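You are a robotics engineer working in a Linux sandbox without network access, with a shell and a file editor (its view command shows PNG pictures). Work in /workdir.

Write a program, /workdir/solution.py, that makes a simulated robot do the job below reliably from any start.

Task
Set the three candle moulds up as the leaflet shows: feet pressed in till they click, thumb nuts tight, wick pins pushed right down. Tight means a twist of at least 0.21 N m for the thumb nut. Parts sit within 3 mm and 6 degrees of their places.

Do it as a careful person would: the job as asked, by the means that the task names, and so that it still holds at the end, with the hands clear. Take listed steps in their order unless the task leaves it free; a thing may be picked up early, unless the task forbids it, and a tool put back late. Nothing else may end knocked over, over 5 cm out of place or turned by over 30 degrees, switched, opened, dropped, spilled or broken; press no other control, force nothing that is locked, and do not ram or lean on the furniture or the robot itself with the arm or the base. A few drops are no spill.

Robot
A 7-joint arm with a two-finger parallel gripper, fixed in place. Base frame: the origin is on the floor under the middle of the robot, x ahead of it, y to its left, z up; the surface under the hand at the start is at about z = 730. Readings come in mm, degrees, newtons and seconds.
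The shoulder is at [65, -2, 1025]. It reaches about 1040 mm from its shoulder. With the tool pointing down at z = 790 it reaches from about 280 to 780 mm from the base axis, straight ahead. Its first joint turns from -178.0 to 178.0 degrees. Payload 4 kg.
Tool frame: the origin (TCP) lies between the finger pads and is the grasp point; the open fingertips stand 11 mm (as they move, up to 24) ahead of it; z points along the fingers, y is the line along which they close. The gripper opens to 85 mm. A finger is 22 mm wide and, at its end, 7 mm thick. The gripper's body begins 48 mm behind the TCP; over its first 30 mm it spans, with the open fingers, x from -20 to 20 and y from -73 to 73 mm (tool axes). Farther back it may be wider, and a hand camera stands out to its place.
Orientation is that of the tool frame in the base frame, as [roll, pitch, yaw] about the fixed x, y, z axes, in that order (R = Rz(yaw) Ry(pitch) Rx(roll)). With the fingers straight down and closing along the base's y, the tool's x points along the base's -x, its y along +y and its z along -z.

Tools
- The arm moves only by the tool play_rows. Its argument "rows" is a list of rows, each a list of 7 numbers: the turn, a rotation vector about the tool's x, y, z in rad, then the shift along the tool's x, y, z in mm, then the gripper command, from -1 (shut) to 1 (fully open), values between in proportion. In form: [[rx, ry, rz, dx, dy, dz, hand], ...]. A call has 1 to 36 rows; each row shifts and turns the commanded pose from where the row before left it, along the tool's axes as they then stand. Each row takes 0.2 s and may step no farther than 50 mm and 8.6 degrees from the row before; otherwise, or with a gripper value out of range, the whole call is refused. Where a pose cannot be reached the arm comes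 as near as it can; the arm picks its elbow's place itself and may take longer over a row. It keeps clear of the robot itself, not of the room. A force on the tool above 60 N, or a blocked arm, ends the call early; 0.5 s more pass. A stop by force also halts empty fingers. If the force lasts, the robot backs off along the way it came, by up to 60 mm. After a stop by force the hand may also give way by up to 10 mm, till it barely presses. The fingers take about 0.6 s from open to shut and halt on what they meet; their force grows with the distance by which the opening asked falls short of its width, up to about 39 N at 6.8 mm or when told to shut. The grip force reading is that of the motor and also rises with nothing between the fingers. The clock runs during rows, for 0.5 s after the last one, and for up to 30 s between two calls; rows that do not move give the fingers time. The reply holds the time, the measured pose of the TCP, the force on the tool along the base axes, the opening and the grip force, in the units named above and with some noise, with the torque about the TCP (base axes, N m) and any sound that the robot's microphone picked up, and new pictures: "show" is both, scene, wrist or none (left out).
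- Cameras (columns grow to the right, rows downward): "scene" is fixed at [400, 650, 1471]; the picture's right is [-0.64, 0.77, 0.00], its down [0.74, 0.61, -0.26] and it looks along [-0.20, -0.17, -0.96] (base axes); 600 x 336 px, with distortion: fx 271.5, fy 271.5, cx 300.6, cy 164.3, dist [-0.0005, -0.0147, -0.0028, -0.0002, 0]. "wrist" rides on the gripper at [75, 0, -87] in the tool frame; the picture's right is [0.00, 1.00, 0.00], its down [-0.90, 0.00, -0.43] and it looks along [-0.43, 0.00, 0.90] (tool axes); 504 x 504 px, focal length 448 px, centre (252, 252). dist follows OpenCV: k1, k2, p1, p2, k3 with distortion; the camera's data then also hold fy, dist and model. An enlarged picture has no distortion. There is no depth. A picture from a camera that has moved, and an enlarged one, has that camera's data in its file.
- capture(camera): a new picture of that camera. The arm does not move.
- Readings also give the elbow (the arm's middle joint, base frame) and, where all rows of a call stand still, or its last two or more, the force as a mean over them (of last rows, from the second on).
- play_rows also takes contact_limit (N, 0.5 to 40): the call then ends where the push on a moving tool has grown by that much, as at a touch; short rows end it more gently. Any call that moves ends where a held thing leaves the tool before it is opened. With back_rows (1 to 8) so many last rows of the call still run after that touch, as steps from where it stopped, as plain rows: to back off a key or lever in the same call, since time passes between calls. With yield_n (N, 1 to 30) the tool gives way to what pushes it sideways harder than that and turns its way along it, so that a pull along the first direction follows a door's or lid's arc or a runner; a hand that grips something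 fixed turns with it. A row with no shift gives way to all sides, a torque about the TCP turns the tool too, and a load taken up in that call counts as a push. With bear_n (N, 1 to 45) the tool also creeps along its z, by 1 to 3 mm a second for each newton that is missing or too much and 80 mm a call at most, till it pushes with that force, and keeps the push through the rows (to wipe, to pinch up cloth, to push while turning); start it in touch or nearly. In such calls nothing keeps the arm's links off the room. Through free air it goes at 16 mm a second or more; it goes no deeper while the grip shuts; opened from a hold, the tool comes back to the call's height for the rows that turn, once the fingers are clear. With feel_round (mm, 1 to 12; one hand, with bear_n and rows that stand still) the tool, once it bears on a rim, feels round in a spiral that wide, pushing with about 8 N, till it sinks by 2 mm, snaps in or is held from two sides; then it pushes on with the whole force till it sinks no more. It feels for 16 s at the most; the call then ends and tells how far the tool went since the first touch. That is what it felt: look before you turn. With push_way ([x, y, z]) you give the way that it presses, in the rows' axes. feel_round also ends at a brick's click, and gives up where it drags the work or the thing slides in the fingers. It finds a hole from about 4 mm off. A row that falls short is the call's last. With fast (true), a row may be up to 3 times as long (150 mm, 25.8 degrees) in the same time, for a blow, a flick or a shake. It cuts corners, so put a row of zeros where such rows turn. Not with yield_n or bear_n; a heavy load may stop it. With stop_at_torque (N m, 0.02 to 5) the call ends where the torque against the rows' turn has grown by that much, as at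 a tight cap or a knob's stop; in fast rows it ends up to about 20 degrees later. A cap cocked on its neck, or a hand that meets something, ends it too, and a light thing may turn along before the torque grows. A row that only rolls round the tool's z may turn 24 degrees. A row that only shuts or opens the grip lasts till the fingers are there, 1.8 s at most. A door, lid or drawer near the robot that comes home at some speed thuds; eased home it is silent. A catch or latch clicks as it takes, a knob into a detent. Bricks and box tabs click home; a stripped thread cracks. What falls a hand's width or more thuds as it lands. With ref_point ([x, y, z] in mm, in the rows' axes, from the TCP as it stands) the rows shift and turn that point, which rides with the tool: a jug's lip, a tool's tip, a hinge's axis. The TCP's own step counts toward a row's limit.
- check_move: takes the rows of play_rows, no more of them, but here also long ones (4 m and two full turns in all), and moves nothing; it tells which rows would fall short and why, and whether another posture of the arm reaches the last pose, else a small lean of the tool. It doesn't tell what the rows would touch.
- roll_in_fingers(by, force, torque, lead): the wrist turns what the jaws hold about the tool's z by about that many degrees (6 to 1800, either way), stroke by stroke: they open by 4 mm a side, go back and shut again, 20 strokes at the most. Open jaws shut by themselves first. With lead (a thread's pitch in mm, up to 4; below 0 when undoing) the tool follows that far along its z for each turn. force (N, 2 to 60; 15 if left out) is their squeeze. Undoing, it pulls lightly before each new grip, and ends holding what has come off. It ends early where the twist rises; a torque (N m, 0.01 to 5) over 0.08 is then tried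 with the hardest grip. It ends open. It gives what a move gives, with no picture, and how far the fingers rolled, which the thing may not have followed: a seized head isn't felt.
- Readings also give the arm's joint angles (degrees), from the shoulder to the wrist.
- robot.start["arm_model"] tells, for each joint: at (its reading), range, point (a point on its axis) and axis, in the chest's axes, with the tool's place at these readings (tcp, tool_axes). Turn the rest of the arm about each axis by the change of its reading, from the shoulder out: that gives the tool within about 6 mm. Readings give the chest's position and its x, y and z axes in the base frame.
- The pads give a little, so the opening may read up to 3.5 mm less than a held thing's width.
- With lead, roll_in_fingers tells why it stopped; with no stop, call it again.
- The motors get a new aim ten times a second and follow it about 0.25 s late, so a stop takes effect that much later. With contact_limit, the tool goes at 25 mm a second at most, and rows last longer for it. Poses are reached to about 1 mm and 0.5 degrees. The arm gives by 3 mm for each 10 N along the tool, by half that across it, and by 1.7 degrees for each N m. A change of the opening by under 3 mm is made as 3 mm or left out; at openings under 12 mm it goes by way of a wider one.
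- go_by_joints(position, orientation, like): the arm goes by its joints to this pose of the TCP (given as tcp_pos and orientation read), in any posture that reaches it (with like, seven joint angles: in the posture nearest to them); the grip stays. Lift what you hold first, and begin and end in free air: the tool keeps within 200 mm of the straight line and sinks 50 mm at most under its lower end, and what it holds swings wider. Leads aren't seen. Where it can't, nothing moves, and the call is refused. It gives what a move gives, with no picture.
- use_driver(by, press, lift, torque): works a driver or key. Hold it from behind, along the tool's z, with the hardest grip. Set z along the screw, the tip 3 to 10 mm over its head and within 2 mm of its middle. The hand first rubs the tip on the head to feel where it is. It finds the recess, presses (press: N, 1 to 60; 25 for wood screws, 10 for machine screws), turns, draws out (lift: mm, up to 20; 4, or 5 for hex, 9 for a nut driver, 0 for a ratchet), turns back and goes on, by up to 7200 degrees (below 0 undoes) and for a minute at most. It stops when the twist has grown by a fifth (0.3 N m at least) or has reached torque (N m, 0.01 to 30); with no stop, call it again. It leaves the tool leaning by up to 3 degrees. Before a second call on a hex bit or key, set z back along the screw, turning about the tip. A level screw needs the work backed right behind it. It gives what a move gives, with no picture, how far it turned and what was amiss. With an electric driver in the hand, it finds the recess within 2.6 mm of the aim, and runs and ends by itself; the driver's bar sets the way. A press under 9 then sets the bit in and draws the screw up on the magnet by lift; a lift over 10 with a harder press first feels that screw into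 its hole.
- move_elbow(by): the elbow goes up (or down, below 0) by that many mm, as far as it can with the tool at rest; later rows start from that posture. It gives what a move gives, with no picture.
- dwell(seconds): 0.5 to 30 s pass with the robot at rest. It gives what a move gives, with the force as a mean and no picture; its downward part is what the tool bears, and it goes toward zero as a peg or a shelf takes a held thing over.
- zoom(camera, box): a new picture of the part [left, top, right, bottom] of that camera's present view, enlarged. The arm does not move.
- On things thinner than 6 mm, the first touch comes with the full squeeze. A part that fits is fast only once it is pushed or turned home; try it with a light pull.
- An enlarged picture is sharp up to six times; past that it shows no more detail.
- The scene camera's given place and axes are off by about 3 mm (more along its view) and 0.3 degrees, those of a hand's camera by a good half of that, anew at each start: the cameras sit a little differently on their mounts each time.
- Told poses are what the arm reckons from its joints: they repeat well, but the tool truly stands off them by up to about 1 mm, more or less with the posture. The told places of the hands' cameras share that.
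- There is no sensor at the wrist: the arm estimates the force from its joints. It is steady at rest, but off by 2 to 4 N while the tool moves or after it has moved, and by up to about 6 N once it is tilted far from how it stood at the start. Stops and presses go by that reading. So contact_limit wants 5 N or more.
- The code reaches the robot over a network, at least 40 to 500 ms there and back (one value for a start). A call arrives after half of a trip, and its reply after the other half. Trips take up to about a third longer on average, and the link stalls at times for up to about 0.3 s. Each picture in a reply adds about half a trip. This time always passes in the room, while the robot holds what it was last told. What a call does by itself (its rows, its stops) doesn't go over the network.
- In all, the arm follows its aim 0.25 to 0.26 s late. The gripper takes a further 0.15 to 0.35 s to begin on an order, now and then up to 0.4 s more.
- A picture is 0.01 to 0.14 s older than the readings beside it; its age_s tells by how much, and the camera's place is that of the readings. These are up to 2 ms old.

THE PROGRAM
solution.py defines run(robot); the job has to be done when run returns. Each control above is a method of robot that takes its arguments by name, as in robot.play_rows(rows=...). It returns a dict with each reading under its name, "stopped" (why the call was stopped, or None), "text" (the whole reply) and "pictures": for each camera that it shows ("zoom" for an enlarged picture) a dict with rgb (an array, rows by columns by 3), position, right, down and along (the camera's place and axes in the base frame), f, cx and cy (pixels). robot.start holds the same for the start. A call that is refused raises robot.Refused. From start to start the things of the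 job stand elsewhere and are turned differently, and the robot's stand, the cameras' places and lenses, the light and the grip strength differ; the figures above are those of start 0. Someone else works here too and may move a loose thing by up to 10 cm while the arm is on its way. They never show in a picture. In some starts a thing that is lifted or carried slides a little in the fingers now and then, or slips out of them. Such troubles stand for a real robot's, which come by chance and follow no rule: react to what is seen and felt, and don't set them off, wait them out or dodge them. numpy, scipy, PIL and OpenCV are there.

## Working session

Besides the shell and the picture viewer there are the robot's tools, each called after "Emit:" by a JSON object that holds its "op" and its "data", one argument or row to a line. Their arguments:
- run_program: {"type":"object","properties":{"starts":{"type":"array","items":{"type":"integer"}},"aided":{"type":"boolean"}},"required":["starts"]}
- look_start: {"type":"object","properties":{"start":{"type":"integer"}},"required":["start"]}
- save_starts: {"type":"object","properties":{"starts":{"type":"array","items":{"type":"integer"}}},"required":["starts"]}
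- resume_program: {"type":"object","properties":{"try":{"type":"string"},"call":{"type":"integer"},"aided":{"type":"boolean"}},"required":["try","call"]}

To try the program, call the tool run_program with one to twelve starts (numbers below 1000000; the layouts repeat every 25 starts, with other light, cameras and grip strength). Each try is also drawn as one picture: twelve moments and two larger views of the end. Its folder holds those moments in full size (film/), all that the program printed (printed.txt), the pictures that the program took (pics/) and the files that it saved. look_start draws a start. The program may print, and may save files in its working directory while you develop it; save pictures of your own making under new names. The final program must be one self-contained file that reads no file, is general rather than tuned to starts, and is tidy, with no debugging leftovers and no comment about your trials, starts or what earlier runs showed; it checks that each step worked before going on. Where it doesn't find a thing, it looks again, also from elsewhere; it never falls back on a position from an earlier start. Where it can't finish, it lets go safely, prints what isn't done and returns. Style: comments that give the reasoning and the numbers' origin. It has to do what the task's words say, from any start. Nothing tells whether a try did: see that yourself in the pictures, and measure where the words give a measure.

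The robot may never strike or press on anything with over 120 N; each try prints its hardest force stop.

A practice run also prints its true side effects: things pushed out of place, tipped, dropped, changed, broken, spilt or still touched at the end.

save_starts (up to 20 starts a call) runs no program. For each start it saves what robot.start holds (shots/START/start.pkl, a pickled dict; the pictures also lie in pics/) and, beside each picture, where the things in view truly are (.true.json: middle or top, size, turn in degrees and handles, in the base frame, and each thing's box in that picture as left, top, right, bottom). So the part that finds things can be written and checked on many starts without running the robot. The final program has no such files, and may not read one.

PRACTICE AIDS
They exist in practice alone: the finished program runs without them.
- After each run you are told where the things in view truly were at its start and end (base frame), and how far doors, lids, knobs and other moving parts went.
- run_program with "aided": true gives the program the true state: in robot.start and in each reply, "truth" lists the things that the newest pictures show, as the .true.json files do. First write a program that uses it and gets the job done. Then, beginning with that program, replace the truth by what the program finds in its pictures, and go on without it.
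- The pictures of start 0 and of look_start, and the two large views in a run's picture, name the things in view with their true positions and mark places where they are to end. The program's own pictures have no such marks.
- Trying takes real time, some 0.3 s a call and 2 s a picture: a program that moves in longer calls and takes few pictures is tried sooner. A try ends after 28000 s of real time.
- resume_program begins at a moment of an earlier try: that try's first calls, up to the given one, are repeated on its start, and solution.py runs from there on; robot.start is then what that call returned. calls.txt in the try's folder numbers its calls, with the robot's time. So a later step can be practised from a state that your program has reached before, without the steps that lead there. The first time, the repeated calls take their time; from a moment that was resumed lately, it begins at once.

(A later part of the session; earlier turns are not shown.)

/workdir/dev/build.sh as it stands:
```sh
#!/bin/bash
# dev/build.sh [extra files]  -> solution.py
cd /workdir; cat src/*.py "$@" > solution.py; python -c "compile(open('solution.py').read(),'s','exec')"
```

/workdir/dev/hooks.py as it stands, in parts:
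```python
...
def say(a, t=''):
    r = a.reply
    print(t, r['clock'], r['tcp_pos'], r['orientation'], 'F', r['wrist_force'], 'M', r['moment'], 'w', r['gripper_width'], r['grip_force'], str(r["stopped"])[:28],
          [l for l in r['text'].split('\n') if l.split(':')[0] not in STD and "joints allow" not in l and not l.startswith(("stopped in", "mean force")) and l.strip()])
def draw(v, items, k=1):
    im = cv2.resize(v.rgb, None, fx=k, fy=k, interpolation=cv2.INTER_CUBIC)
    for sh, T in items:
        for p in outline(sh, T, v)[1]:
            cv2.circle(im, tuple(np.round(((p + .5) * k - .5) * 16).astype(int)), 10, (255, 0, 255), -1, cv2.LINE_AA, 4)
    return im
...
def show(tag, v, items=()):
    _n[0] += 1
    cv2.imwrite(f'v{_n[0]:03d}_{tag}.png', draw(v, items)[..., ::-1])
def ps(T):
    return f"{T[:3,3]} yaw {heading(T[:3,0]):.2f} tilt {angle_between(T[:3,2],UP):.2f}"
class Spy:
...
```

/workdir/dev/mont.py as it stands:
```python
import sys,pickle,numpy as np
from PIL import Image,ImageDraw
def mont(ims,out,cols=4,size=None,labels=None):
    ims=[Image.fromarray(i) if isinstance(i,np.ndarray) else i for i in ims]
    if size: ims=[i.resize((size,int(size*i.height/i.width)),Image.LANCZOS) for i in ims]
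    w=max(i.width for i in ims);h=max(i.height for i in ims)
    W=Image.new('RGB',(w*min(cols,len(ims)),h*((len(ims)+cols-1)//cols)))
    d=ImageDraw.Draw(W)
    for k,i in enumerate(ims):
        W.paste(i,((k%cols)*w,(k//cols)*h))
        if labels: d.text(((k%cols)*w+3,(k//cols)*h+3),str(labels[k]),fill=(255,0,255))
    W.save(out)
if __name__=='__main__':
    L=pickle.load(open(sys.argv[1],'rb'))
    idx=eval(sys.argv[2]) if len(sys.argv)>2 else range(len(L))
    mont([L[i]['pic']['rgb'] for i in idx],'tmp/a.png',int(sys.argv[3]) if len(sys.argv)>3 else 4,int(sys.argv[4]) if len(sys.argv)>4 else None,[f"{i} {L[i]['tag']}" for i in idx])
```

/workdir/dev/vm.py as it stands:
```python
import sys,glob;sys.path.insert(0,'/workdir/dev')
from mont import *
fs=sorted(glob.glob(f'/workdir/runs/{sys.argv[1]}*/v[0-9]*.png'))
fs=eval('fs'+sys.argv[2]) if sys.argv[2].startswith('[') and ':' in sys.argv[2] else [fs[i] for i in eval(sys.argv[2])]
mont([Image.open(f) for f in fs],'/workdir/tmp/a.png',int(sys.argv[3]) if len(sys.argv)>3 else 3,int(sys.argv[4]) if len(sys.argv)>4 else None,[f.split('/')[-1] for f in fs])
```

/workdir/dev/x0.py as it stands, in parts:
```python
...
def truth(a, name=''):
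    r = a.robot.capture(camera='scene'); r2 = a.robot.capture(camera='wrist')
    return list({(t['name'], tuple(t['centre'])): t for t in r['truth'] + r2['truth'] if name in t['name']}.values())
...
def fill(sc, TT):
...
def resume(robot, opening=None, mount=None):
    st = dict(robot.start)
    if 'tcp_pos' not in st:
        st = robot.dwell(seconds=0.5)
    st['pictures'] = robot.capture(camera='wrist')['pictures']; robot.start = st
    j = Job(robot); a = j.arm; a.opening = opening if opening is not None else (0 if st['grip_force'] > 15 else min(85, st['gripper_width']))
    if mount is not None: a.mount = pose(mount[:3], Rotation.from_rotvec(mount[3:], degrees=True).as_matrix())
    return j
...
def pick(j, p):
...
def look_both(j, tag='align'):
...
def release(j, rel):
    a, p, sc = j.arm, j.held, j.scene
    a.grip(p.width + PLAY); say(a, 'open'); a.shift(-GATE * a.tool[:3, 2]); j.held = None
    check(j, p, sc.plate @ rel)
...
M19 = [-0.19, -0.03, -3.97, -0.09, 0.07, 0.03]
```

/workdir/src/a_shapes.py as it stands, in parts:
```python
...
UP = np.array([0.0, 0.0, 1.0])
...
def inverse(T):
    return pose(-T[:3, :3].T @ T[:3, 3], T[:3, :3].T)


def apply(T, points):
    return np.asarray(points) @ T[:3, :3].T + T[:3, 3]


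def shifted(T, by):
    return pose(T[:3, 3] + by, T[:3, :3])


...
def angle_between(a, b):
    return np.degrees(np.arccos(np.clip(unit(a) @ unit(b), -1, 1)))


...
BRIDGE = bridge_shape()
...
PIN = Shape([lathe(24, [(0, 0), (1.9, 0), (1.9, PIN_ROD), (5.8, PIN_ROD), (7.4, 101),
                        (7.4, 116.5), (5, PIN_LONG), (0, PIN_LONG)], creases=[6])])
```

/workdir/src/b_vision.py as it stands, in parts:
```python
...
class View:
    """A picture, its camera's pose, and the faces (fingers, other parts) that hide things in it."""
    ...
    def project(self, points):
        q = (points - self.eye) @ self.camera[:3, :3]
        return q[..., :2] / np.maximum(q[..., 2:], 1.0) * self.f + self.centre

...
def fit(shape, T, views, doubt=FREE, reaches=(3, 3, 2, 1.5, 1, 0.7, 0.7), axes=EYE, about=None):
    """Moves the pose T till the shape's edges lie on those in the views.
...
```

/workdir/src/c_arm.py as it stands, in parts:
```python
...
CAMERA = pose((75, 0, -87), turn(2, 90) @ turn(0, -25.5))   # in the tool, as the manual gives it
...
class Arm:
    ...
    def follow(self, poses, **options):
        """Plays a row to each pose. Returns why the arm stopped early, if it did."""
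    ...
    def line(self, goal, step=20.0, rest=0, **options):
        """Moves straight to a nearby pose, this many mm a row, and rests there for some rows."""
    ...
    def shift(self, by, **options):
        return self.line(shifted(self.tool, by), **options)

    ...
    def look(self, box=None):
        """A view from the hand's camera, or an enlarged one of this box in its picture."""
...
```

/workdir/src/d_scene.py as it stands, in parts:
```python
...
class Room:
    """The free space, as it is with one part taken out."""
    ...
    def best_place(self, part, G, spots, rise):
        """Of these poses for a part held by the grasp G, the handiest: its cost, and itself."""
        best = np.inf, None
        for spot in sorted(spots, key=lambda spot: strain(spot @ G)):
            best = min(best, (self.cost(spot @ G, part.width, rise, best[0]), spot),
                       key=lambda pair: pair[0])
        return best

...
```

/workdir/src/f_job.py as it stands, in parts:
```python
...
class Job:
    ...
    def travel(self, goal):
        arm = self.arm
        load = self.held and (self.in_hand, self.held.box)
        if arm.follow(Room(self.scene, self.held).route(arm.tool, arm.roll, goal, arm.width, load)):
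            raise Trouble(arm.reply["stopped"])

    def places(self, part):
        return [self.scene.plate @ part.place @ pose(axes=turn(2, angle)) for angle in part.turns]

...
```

Emit:
{"op": "resume_program", "data": {
  "try": "016_start19",
  "call": 366,
  "aided": true
}}

```text
start 19: the program ran to its end; ended at 976 s after 57 calls; force stops 0; side effects: none; picture: runs/022_start19/film.png
truly, at the start (base frame, mm): square mould tube middle [587.0, 103.0, 779.0], turned 106.0 degrees; wick pin middle [554.0, 430.0, 799.0], turned -90.0 degrees; round mould tube middle [276.0, 227.0, 779.0], turned 80.0 degrees; wick pin middle [554.0, 371.0, 799.0], turned -90.0 degrees; six-sided mould tube middle [346.0, 176.0, 779.0], turned 92.0 degrees; wick pin middle [554.0, 309.0, 799.0], turned -90.0 degrees; wick bridge middle [348.0, 370.0, 746.0], turned -90.0 degrees; square mould foot middle [448.0, 638.0, 753.0], turned 162.0 degrees; round mould foot middle [399.0, 565.0, 753.0], turned -170.0 degrees; six-sided mould foot middle [338.0, 651.0, 753.0], turned -2.0 degrees; thumb nut middle [285.0, 574.0, 747.0], turned 52.0 degrees; thumb nut middle [306.0, 325.0, 747.0], turned 168.0 degrees; mould base plate middle [450.0, 370.0, 809.0], turned -90.0 degrees; candle mould board middle [420.0, 370.0, 754.0], turned -90.0 degrees; candle mould leaflet middle [706.0, 435.0, 863.0], turned -91.0 degrees
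truly, at the end (base frame, mm): square mould tube middle [451.0, 445.0, 808.0], turned 90.0 degrees; wick pin middle [554.0, 429.0, 799.0], turned -90.0 degrees; round mould tube middle [450.0, 370.0, 808.0], turned 46.0 degrees; wick pin middle [554.0, 371.0, 799.0], turned -90.0 degrees; six-sided mould tube middle [450.0, 295.0, 808.0], turned 90.0 degrees; wick pin middle [554.0, 309.0, 799.0], turned -90.0 degrees; wick bridge middle [451.0, 369.0, 855.0], turned -90.0 degrees; square mould foot middle [450.0, 445.0, 765.0], turned -180.0 degrees; round mould foot middle [450.0, 370.0, 765.0], turned -146.0 degrees; six-sided mould foot middle [450.0, 295.0, 765.0], turned -90.0 degrees; thumb nut middle [450.0, 494.0, 870.0], turned -97.0 degrees; thumb nut middle [450.0, 246.0, 870.0], turned 145.0 degrees; mould base plate middle [450.0, 370.0, 809.0], turned -90.0 degrees; candle mould board middle [420.0, 370.0, 754.0], turned -90.0 degrees; candle tin lid middle [680.0, 110.0, 737.0], turned -90.0 degrees; candle mould leaflet middle [706.0, 435.0, 863.0], turned -91.0 degrees
      ## call 4 roll_in_fingers t=843.0 ['heard: pop'] ['heard', 'fingers rolled', 'strokes']
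      ## call 5 play_rows t=844.3 ['heard: snap'] ["joints allow a turn about the tool's z of", 'heard']
roll 720 0.26 15: 266.0 3 it has come off its thread and is still held 28.8 [167.0, -171.0]
-124.0 heard: popheard: snap roll 720 0.26 15: 261.0 4 the twist at the wrist rose to the torque asked fo 45.4 [-94.0, -171.0]
124.0  roll 360 0.4 15: 51.0 2 the twist at the wrist rose to the torque asked fo 44.3 [-94.0, 148.0]
-124.0  roll 360 0.4 15: 2.0 2 the twist at the wrist rose to the torque asked fo 45.4 [-97.0, 148.0]
124.0  roll 90 0.6 15: 90.0 3 None 44.3 [145.0]
```

```bash
cd /workdir && tail -1 runs/022_start19/calls.txt
cat > dev/x1.py <<'E'

def zoomed(a, point, half):
    v = View.__new__(View); v.camera = a.tool @ CAMERA; v.f = 448.4; v.centre = np.array([252, 252.])
    c = np.clip(v.project(point), half, 504 - half)
    return a.look([int(c[0] - half), int(c[1] - half), int(c[0] + half), int(c[1] + half)])
def run(robot):
    robot = Spy(robot); j = resume(robot, mount=M19); a = j.arm; sc = j.scene
    fill(sc, truth(a)); sc.plate = shifted(sc.plate, [.7, .4, 0]); a.shift(40 * UP)
    for p in sc.parts[9:12]:
        pick(j, p)
        c, spot = Room(sc, p).best_place(p, inverse(j.in_hand), j.places(p), p.entry + 15); rel = inverse(sc.plate) @ spot
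        j.travel(shifted(spot, (p.entry + 20) * UP) @ inverse(j.in_hand)); look_both(j)
        a.line(shifted(sc.plate @ rel, (p.entry + 8) * UP) @ inverse(j.in_hand))
        v = a.look(); z = zoomed(a, apply(a.tool @ j.in_hand, [0, 0, -4]), 63)
        T = fit(PIN, a.tool @ j.in_hand, [v, z], doubt=(2, .5, 2, 1, 2, .01), axes=a.tool[:3, :3]); j.in_hand = inverse(a.tool) @ T
        for w in (v, z): w.cover = np.r_[w.hand, apply(T, PIN.faces)]
        B = fit(BRIDGE, sc.plate @ sc.parts[6].place, [v, z], doubt=(1, 1, .5, .01, .01, 1))
        z2 = draw(z, [(BRIDGE, B)]); show('zoom', z); z.cover = z.hand; z.rgb = z2; show('zoom', z, [(PIN, T)])
        hole = apply(B, [p.place[0, 3], 0, 14]); err = lambda: (a.tool @ j.in_hand)[:3, 3] - hole
        print('bridge', ps(inverse(sc.plate) @ B), 'tip', err(), 'lean', angle_between(T[:3, 2], UP))
        for h in (6, 4.5, 3, 2, 1):
            a.shift(h * UP - err()); print('   ', err(), end='')
        a.shift(-12 * UP, step=1, contact_limit=5); say(a, f'\n   in {err()}')
        if a.reply['stopped']:
            z = zoomed(a, hole, 42); show('stuck', z)
            a.follow([a.tool] * 3, bear_n=6, feel_round=2); say(a, f'feel {err()}')
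        for k in range(4):
            e = err(); a.shift([-e[0] / 2, -e[1] / 2, -min(30, e[2] + 110)], step=3, contact_limit=8); say(a, f'   dn {err()}')
            if a.reply['stopped']: break
        a.shift(-25 * UP, step=2, contact_limit=20); say(a, f'   push {err()}')
        release(j, rel)
E
dev/build.sh dev/hooks.py dev/x0.py dev/x1.py
```

```text
423 975.9 s capture
```

Emit:
{"op": "resume_program", "data": {
  "try": "022_start19",
  "call": 422,
  "aided": true
}}

```text
start 19: the program ran to its end; ended at 1206 s after 98 calls; force stops 0; side effects: none; picture: runs/023_start19/film.png
truly, at the start (base frame, mm): square mould tube middle [587.0, 103.0, 779.0], turned 106.0 degrees; wick pin middle [554.0, 430.0, 799.0], turned -90.0 degrees; round mould tube middle [276.0, 227.0, 779.0], turned 80.0 degrees; wick pin middle [554.0, 371.0, 799.0], turned -90.0 degrees; six-sided mould tube middle [346.0, 176.0, 779.0], turned 92.0 degrees; wick pin middle [554.0, 309.0, 799.0], turned -90.0 degrees; wick bridge middle [348.0, 370.0, 746.0], turned -90.0 degrees; square mould foot middle [448.0, 638.0, 753.0], turned 162.0 degrees; round mould foot middle [399.0, 565.0, 753.0], turned -170.0 degrees; six-sided mould foot middle [338.0, 651.0, 753.0], turned -2.0 degrees; thumb nut middle [285.0, 574.0, 747.0], turned 52.0 degrees; thumb nut middle [306.0, 325.0, 747.0], turned 168.0 degrees; mould base plate middle [450.0, 370.0, 809.0], turned -90.0 degrees; candle mould board middle [420.0, 370.0, 754.0], turned -90.0 degrees; candle mould leaflet middle [706.0, 435.0, 863.0], turned -91.0 degrees
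truly, at the end (base frame, mm): square mould tube middle [451.0, 445.0, 808.0], turned 90.0 degrees; wick pin middle [451.0, 445.0, 822.0], turned -78.0 degrees; round mould tube middle [450.0, 370.0, 808.0], turned 46.0 degrees; wick pin middle [450.0, 370.0, 822.0], turned -89.0 degrees; six-sided mould tube middle [450.0, 295.0, 808.0], turned 90.0 degrees; wick pin middle [451.0, 295.0, 822.0], turned -79.0 degrees; wick bridge middle [451.0, 370.0, 855.0], turned -90.0 degrees; square mould foot middle [450.0, 445.0, 765.0], turned -180.0 degrees; round mould foot middle [450.0, 370.0, 765.0], turned -146.0 degrees; six-sided mould foot middle [450.0, 295.0, 765.0], turned -90.0 degrees; thumb nut middle [451.0, 494.0, 870.0], turned -97.0 degrees; thumb nut middle [450.0, 246.0, 870.0], turned 145.0 degrees; mould base plate middle [450.0, 370.0, 809.0], turned -90.0 degrees; candle mould board middle [420.0, 370.0, 754.0], turned -90.0 degrees; candle mould leaflet middle [706.0, 435.0, 863.0], turned -91.0 degrees; candle tin lid middle [680.0, 110.0, 737.0], turned -90.0 degrees
28  -0.03 -99.12] 1122.4 [450.3, 370.2, 893.5] [179.5, 0.6, -56.1] F [0.9, -1.0, 1.7] M [0.07, 0.05, 0.09] w 14.8 41.4 None []
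   dn [  0.28  -0.03 -99.12] 1123.8 [450.3, 370.2, 893.5] [179.5, 0.6, -56.1] F [1.0, -0.7, 1.4] M [0.06, 0.05, 0.05] w 14.8 41.8 stopped in row 3: the force  []
   push [  0.53   0.31 -99.22] 1126.2 [450.3, 370.1, 893.4] [179.7, 0.7, -56.1] F [0.5, -1.5, 1.2] M [0.13, 0.05, 0.01] w 14.8 41.8 stopped in row 8: the force  []
open 1127.4 [450.3, 370.1, 893.4] [179.7, 0.7, -56.1] F [0.7, -1.3, 0.8] M [0.13, 0.04, 0.02] w 25.2 0.0 None []
check [ 0.07  0.15 -0.85] yaw -0.03 tilt 0.26 [ 0.9 67. ] plate [451.37 370.47 738.73] yaw -89.90 tilt 0.00
== wick pin plan 4.9 pitch 0 38.11 s
gate [555.83 309.71 738.93] yaw -90.00 tilt 1.28 [  0.92 106.  ]
down 1172.7 [553.2, 307.4, 871.4] [-178.8, 0.5, -67.6] F [1.0, -1.6, 0.4] M [0.41, 0.08, 0.05] w 25.2 0.1 None []
shut 1174.1 [553.2, 307.4, 871.2] [-178.8, 0.5, -67.6] F [0.9, -1.6, 0.3] M [0.4, 0.06, 0.05] w 14.8 41.7 None []
align plate [450.86 370.74 738.9 ] yaw -89.95 tilt 0.00 [   0.7 1223. ] held [  0.84 160.  ] [ -1.11   0.37 131.84] rel [  0.04  -0.1  119.93] yaw 11.32 tilt 0.41
bridge [  1.6    0.37 109.11] yaw -0.02 tilt 0.00 tip [-0.46  1.51  7.78] lean 0.25871894732648665
    [ 0.15 -1.22  5.98]    [0.05 0.48 4.58]    [0.05 0.48 2.78]    [ 0.42 -0.33  2.68]    [-0.45 -0.52 -0.22]
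   in [ -0.15   0.08 -11.12] 1189.9 [449.8, 294.7, 982.7] [-179.6, -0.5, -56.2] F [-0.8, -1.2, -1.0] M [0.23, -0.2, 0.21] w 14.8 41.6 None []
   dn [ -0.05  -0.62 -40.92] 1192.9 [449.9, 294.0, 952.9] [-179.6, -0.5, -56.2] F [-0.8, -0.5, -0.6] M [0.03, -0.15, 0.1] w 14.8 41.9 None []
   dn [  0.45  -0.92 -70.52] 1196.0 [450.4, 293.7, 923.3] [-179.6, -0.5, -56.2] F [-0.1, -1.4, -1.0] M [0.33, -0.12, 0.1] w 14.8 42.0 None []
   dn [ -0.17   0.24 -99.62] 1198.9 [450.1, 294.8, 894.2] [-179.7, -0.4, -56.2] F [0.4, -0.8, 2.1] M [0.35, 0.07, 0.08] w 14.8 41.6 None []
   dn [  0.05  -0.02 -99.62] 1200.4 [450.0, 294.6, 894.2] [-179.6, -0.5, -56.2] F [0.1, -0.6, 0.2] M [0.31, -0.04, 0.05] w 14.8 42.2 stopped in row 3: the force  []
   push [  0.12   0.27 -99.72] 1202.7 [450.2, 294.7, 894.1] [-179.6, -0.4, -56.2] F [0.1, -0.2, 0.6] M [0.18, -0.09, 0.05] w 14.8 42.0 stopped in row 7: the force  []
open 1204.0 [450.2, 294.7, 894.1] [-179.6, -0.4, -56.2] F [0.3, -0.1, 0.0] M [0.18, -0.11, 0.04] w 24.5 0.0 None []
check [-0.06  0.   -0.62] yaw 11.26 tilt 0.22 [ 0.95 64.  ] plate [451.21 370.46 738.91] yaw -89.96 tilt 0.00
```

```bash
cd /workdir && cat runs/023_start19/printed.txt | cut -c1-210 | grep -v -E "^(down|open)" | head -28; python dev/vm.py 023 "[0:9]" 5 320
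```

```text
== wick pin plan 4.9 pitch 0 27.9 s
gate [555.8  430.21 738.97] yaw -89.99 tilt 1.26 [  0.83 106.  ]
shut 1021.8 [553.3, 428.1, 870.3] [-178.9, 0.7, -56.5] F [0.0, -1.3, 0.9] M [0.26, -0.09, -0.01] w 14.8 41.9 None []
align plate [450.67 369.95 739.  ] yaw -89.91 tilt 0.00 [   0.75 1038.  ] held [  0.78 154.  ] [ -0.56  -0.17 130.85] rel [ -0.69  -0.98 120.15] yaw 11.26 tilt 0.99
bridge [  0.6    0.8  109.23] yaw -0.01 tilt 0.00 tip [0.43 0.43 9.28] lean 0.055666913497195894
    [-0.77  0.13  5.88]    [0.33 0.63 4.98]    [ 0.83 -0.57  2.98]    [-0.57  0.23  2.28]    [-0.43 -0.83  0.38]
   in [ -0.17  -0.07 -11.32] 1037.6 [449.1, 445.3, 980.8] [180.0, -0.9, -44.9] F [0.4, -1.1, -0.1] M [0.31, -0.06, 0.09] w 14.8 41.9 None []
   dn [  0.53  -0.67 -40.92] 1040.5 [449.8, 444.7, 951.2] [180.0, -0.9, -44.9] F [1.2, -0.8, -0.4] M [0.27, 0.19, 0.11] w 14.8 42.6 None []
   dn [ -0.23  -0.23 -71.22] 1043.5 [449.2, 445.3, 920.9] [179.9, -0.9, -44.9] F [0.1, -0.8, 0.2] M [0.33, -0.06, 0.05] w 14.8 41.4 None []
   dn [  0.33  -0.47 -98.72] 1046.5 [449.6, 444.9, 893.4] [180.0, -0.9, -44.9] F [0.2, -1.5, 3.5] M [0.13, -0.08, 0.14] w 14.8 41.4 None []
   dn [  0.33  -0.47 -98.72] 1048.0 [449.6, 444.9, 893.4] [180.0, -0.9, -44.9] F [0.5, -0.8, 0.8] M [0.16, -0.09, 0.12] w 14.8 41.5 stopped in row 3: the force  []
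   push [  1.11   0.44 -98.71] 1050.5 [449.9, 445.0, 893.4] [-179.6, -0.8, -44.9] F [0.5, -0.2, 0.6] M [0.06, -0.14, 0.07] w 14.8 42.1 stopped in row 9: the force  []
check [-0.68  0.43 -1.29] yaw 11.24 tilt 0.38 [ 0.86 71.  ] plate [450.68 369.97 739.27] yaw -89.91 tilt 0.00
== wick pin plan 4.9 pitch 0 39.07 s
gate [554.07 372.64 739.  ] yaw -90.00 tilt 0.15 [  0.9 107. ]
shut 1097.5 [552.6, 371.5, 870.8] [-179.9, 0.3, -56.2] F [0.5, -2.1, 1.8] M [0.41, -0.01, 0.14] w 14.8 42.0 None []
align plate [451.15 370.24 738.87] yaw -89.92 tilt 0.00 [   0.72 1283.  ] held [  0.88 158.  ] [  1.9   -0.87 131.34] rel [  1.81   1.18 121.01] yaw 0.07 tilt 0.75
bridge [  1.07   0.23 109.44] yaw -0.06 tilt 0.00 tip [0.18 0.37 8.88] lean 0.1745681983497092
    [0.08 0.47 5.88]    [ 0.48 -0.63  4.68]    [-0.82 -0.03  2.48]    [0.48 0.47 1.98]    [-0.52 -0.03  1.78]
   in [ -0.42   0.37 -10.52] 1113.4 [449.6, 370.6, 982.1] [179.5, 0.6, -56.1] F [1.9, -2.6, 0.0] M [0.53, 0.16, 0.1] w 14.8 42.0 None []
   dn [ -0.52  -0.73 -39.62] 1116.4 [449.5, 369.5, 953.0] [179.5, 0.6, -56.1] F [0.8, -2.6, 0.4] M [0.54, 0.11, 0.11] w 14.8 42.4 None []
   dn [  0.08  -0.43 -69.72] 1119.4 [450.1, 369.8, 922.9] [179.5, 0.6, -56.1] F [1.0, -1.6, 1.2] M [0.42, 0.08, 0.01] w 14.8 42.2 None []
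   dn [  0.28  -0.03 -99.12] 1122.4 [450.3, 370.2, 893.5] [179.5, 0.6, -56.1] F [0.9, -1.0, 1.7] M [0.07, 0.05, 0.09] w 14.8 41.4 None []
   dn [  0.28  -0.03 -99.12] 1123.8 [450.3, 370.2, 893.5] [179.5, 0.6, -56.1] F [1.0, -0.7, 1.4] M [0.06, 0.05, 0.05] w 14.8 41.8 stopped in row 3: the force  []
   push [  0.53   0.31 -99.22] 1126.2 [450.3, 370.1, 893.4] [179.7, 0.7, -56.1] F [0.5, -1.5, 1.2] M [0.13, 0.05, 0.01] w 14.8 41.8 stopped in row 8: the force  []
check [ 0.07  0.15 -0.85] yaw -0.03 tilt 0.26 [ 0.9 67. ] plate [451.37 370.47 738.73] yaw -89.90 tilt 0.00
== wick pin plan 4.9 pitch 0 38.11 s
gate [555.83 309.71 738.93] yaw -90.00 tilt 1.28 [  0.92 106.  ]
```

View /workdir/tmp/a.png

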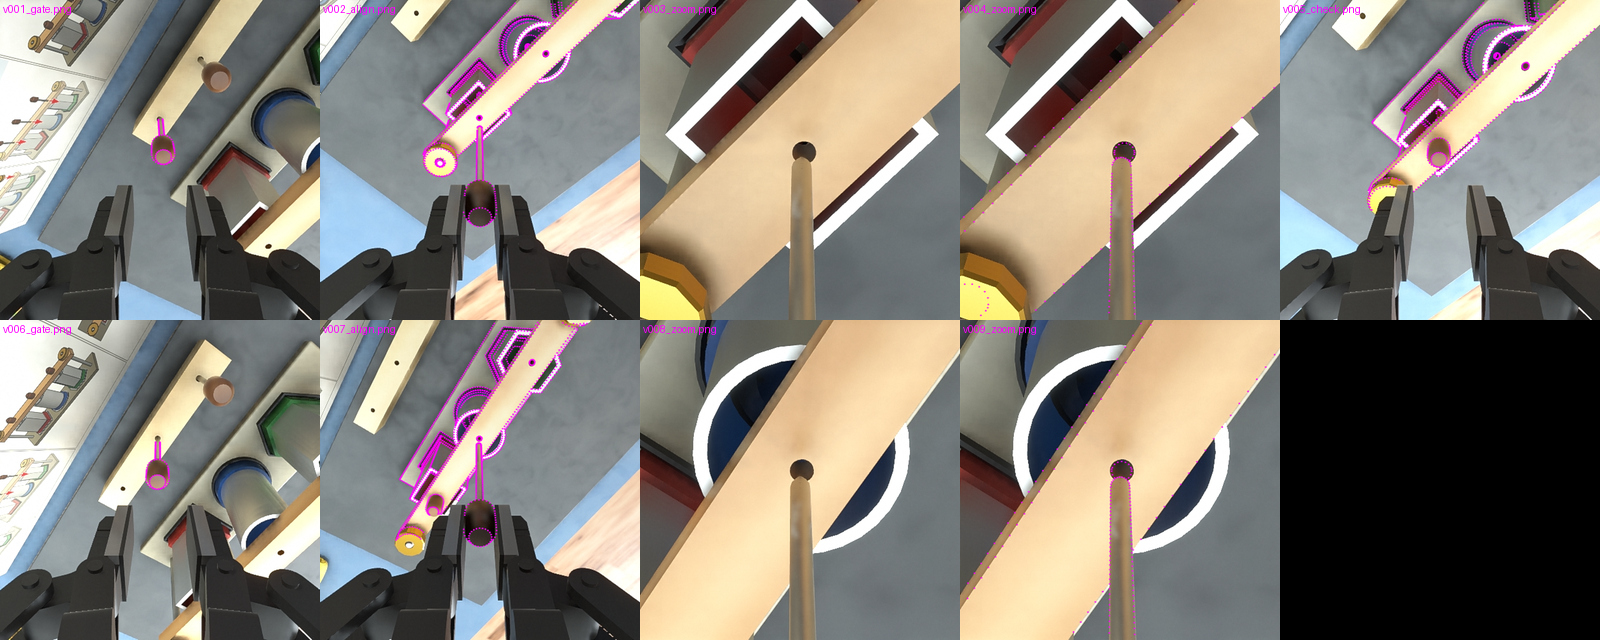

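```bash
cd /workdir && ls -la . src dev && wc -l src/* dev/*
```

```text
.:
total 96
drwxr-xr-x  9 agent agent  4096 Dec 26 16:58 .
drwxr-xr-x 22 root  root   4096 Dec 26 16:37 ..
drwxr-xr-x  2 agent agent  4096 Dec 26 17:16 dev
drwxr-xr-x  2 agent agent  4096 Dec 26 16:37 pics
drwxr-xr-x 34 agent agent  4096 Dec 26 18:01 runs
drwxr-xr-x 42 agent agent  4096 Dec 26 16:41 shots
-rw-r--r--  1 agent agent 46260 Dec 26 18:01 solution.py
drwxr-xr-x  2 agent agent  4096 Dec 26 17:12 src
drwxr-xr-x  3 agent agent  4096 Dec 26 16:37 start0
-rw-r--r--  1 agent agent   814 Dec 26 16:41 survey.py
drwxr-xr-x  2 agent agent  4096 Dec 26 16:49 tmp

dev:
total 88
drwxr-xr-x 2 agent agent 4096 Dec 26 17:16 .
drwxr-xr-x 9 agent agent 4096 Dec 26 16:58 ..
-rwxr-xr-x 1 agent agent  162 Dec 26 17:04 build.sh
-rw-r--r-- 1 agent agent 3664 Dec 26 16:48 core0.py
-rw-r--r-- 1 agent agent  582 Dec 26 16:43 e1.py
-rw-r--r-- 1 agent agent 1380 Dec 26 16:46 e2.py
-rw-r--r-- 1 agent agent 1025 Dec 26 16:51 e3.py
-rw-r--r-- 1 agent agent  727 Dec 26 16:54 e4.py
-rw-r--r-- 1 agent agent 1234 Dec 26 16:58 e5.py
-rw-r--r-- 1 agent agent 3638 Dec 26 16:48 geo.py
-rw-r--r-- 1 agent agent 4213 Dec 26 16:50 geo2.py
-rw-r--r-- 1 agent agent 1628 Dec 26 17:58 hooks.py
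-rw-r--r-- 1 agent agent  740 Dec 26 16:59 ld.py
-rw-r--r-- 1 agent agent 2775 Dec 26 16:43 lib0.py
-rw-r--r-- 1 agent agent 1429 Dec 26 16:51 lib1.py
-rw-r--r-- 1 agent agent  927 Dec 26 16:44 mont.py
-rw-r--r-- 1 agent agent  578 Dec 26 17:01 t1.py
-rw-r--r-- 1 agent agent  430 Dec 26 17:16 vm.py
-rw-r--r-- 1 agent agent 5737 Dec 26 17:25 x0.py
-rw-r--r-- 1 agent agent 2128 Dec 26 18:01 x1.py

src:
total 52
drwxr-xr-x 2 agent agent  4096 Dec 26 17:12 .
drwxr-xr-x 9 agent agent  4096 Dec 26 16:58 ..
-rw-r--r-- 1 agent agent  8776 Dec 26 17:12 a_shapes.py
-rw-r--r-- 1 agent agent 10435 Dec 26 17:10 b_vision.py
-rw-r--r-- 1 agent agent  8156 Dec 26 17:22 c_arm.py
-rw-r--r-- 1 agent agent  7912 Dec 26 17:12 d_scene.py
-rw-r--r-- 1 agent agent  1488 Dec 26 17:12 f_job.py
  215 src/a_shapes.py
  206 src/b_vision.py
  168 src/c_arm.py
  161 src/d_scene.py
   32 src/f_job.py
    3 dev/build.sh
   67 dev/core0.py
   11 dev/e1.py
   27 dev/e2.py
   15 dev/e3.py
   12 dev/e4.py
   24 dev/e5.py
   47 dev/geo.py
   52 dev/geo2.py
   31 dev/hooks.py
   16 dev/ld.py
   49 dev/lib0.py
   24 dev/lib1.py
   16 dev/mont.py
   10 dev/t1.py
    5 dev/vm.py
   93 dev/x0.py
   31 dev/x1.py
 1315 total
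```

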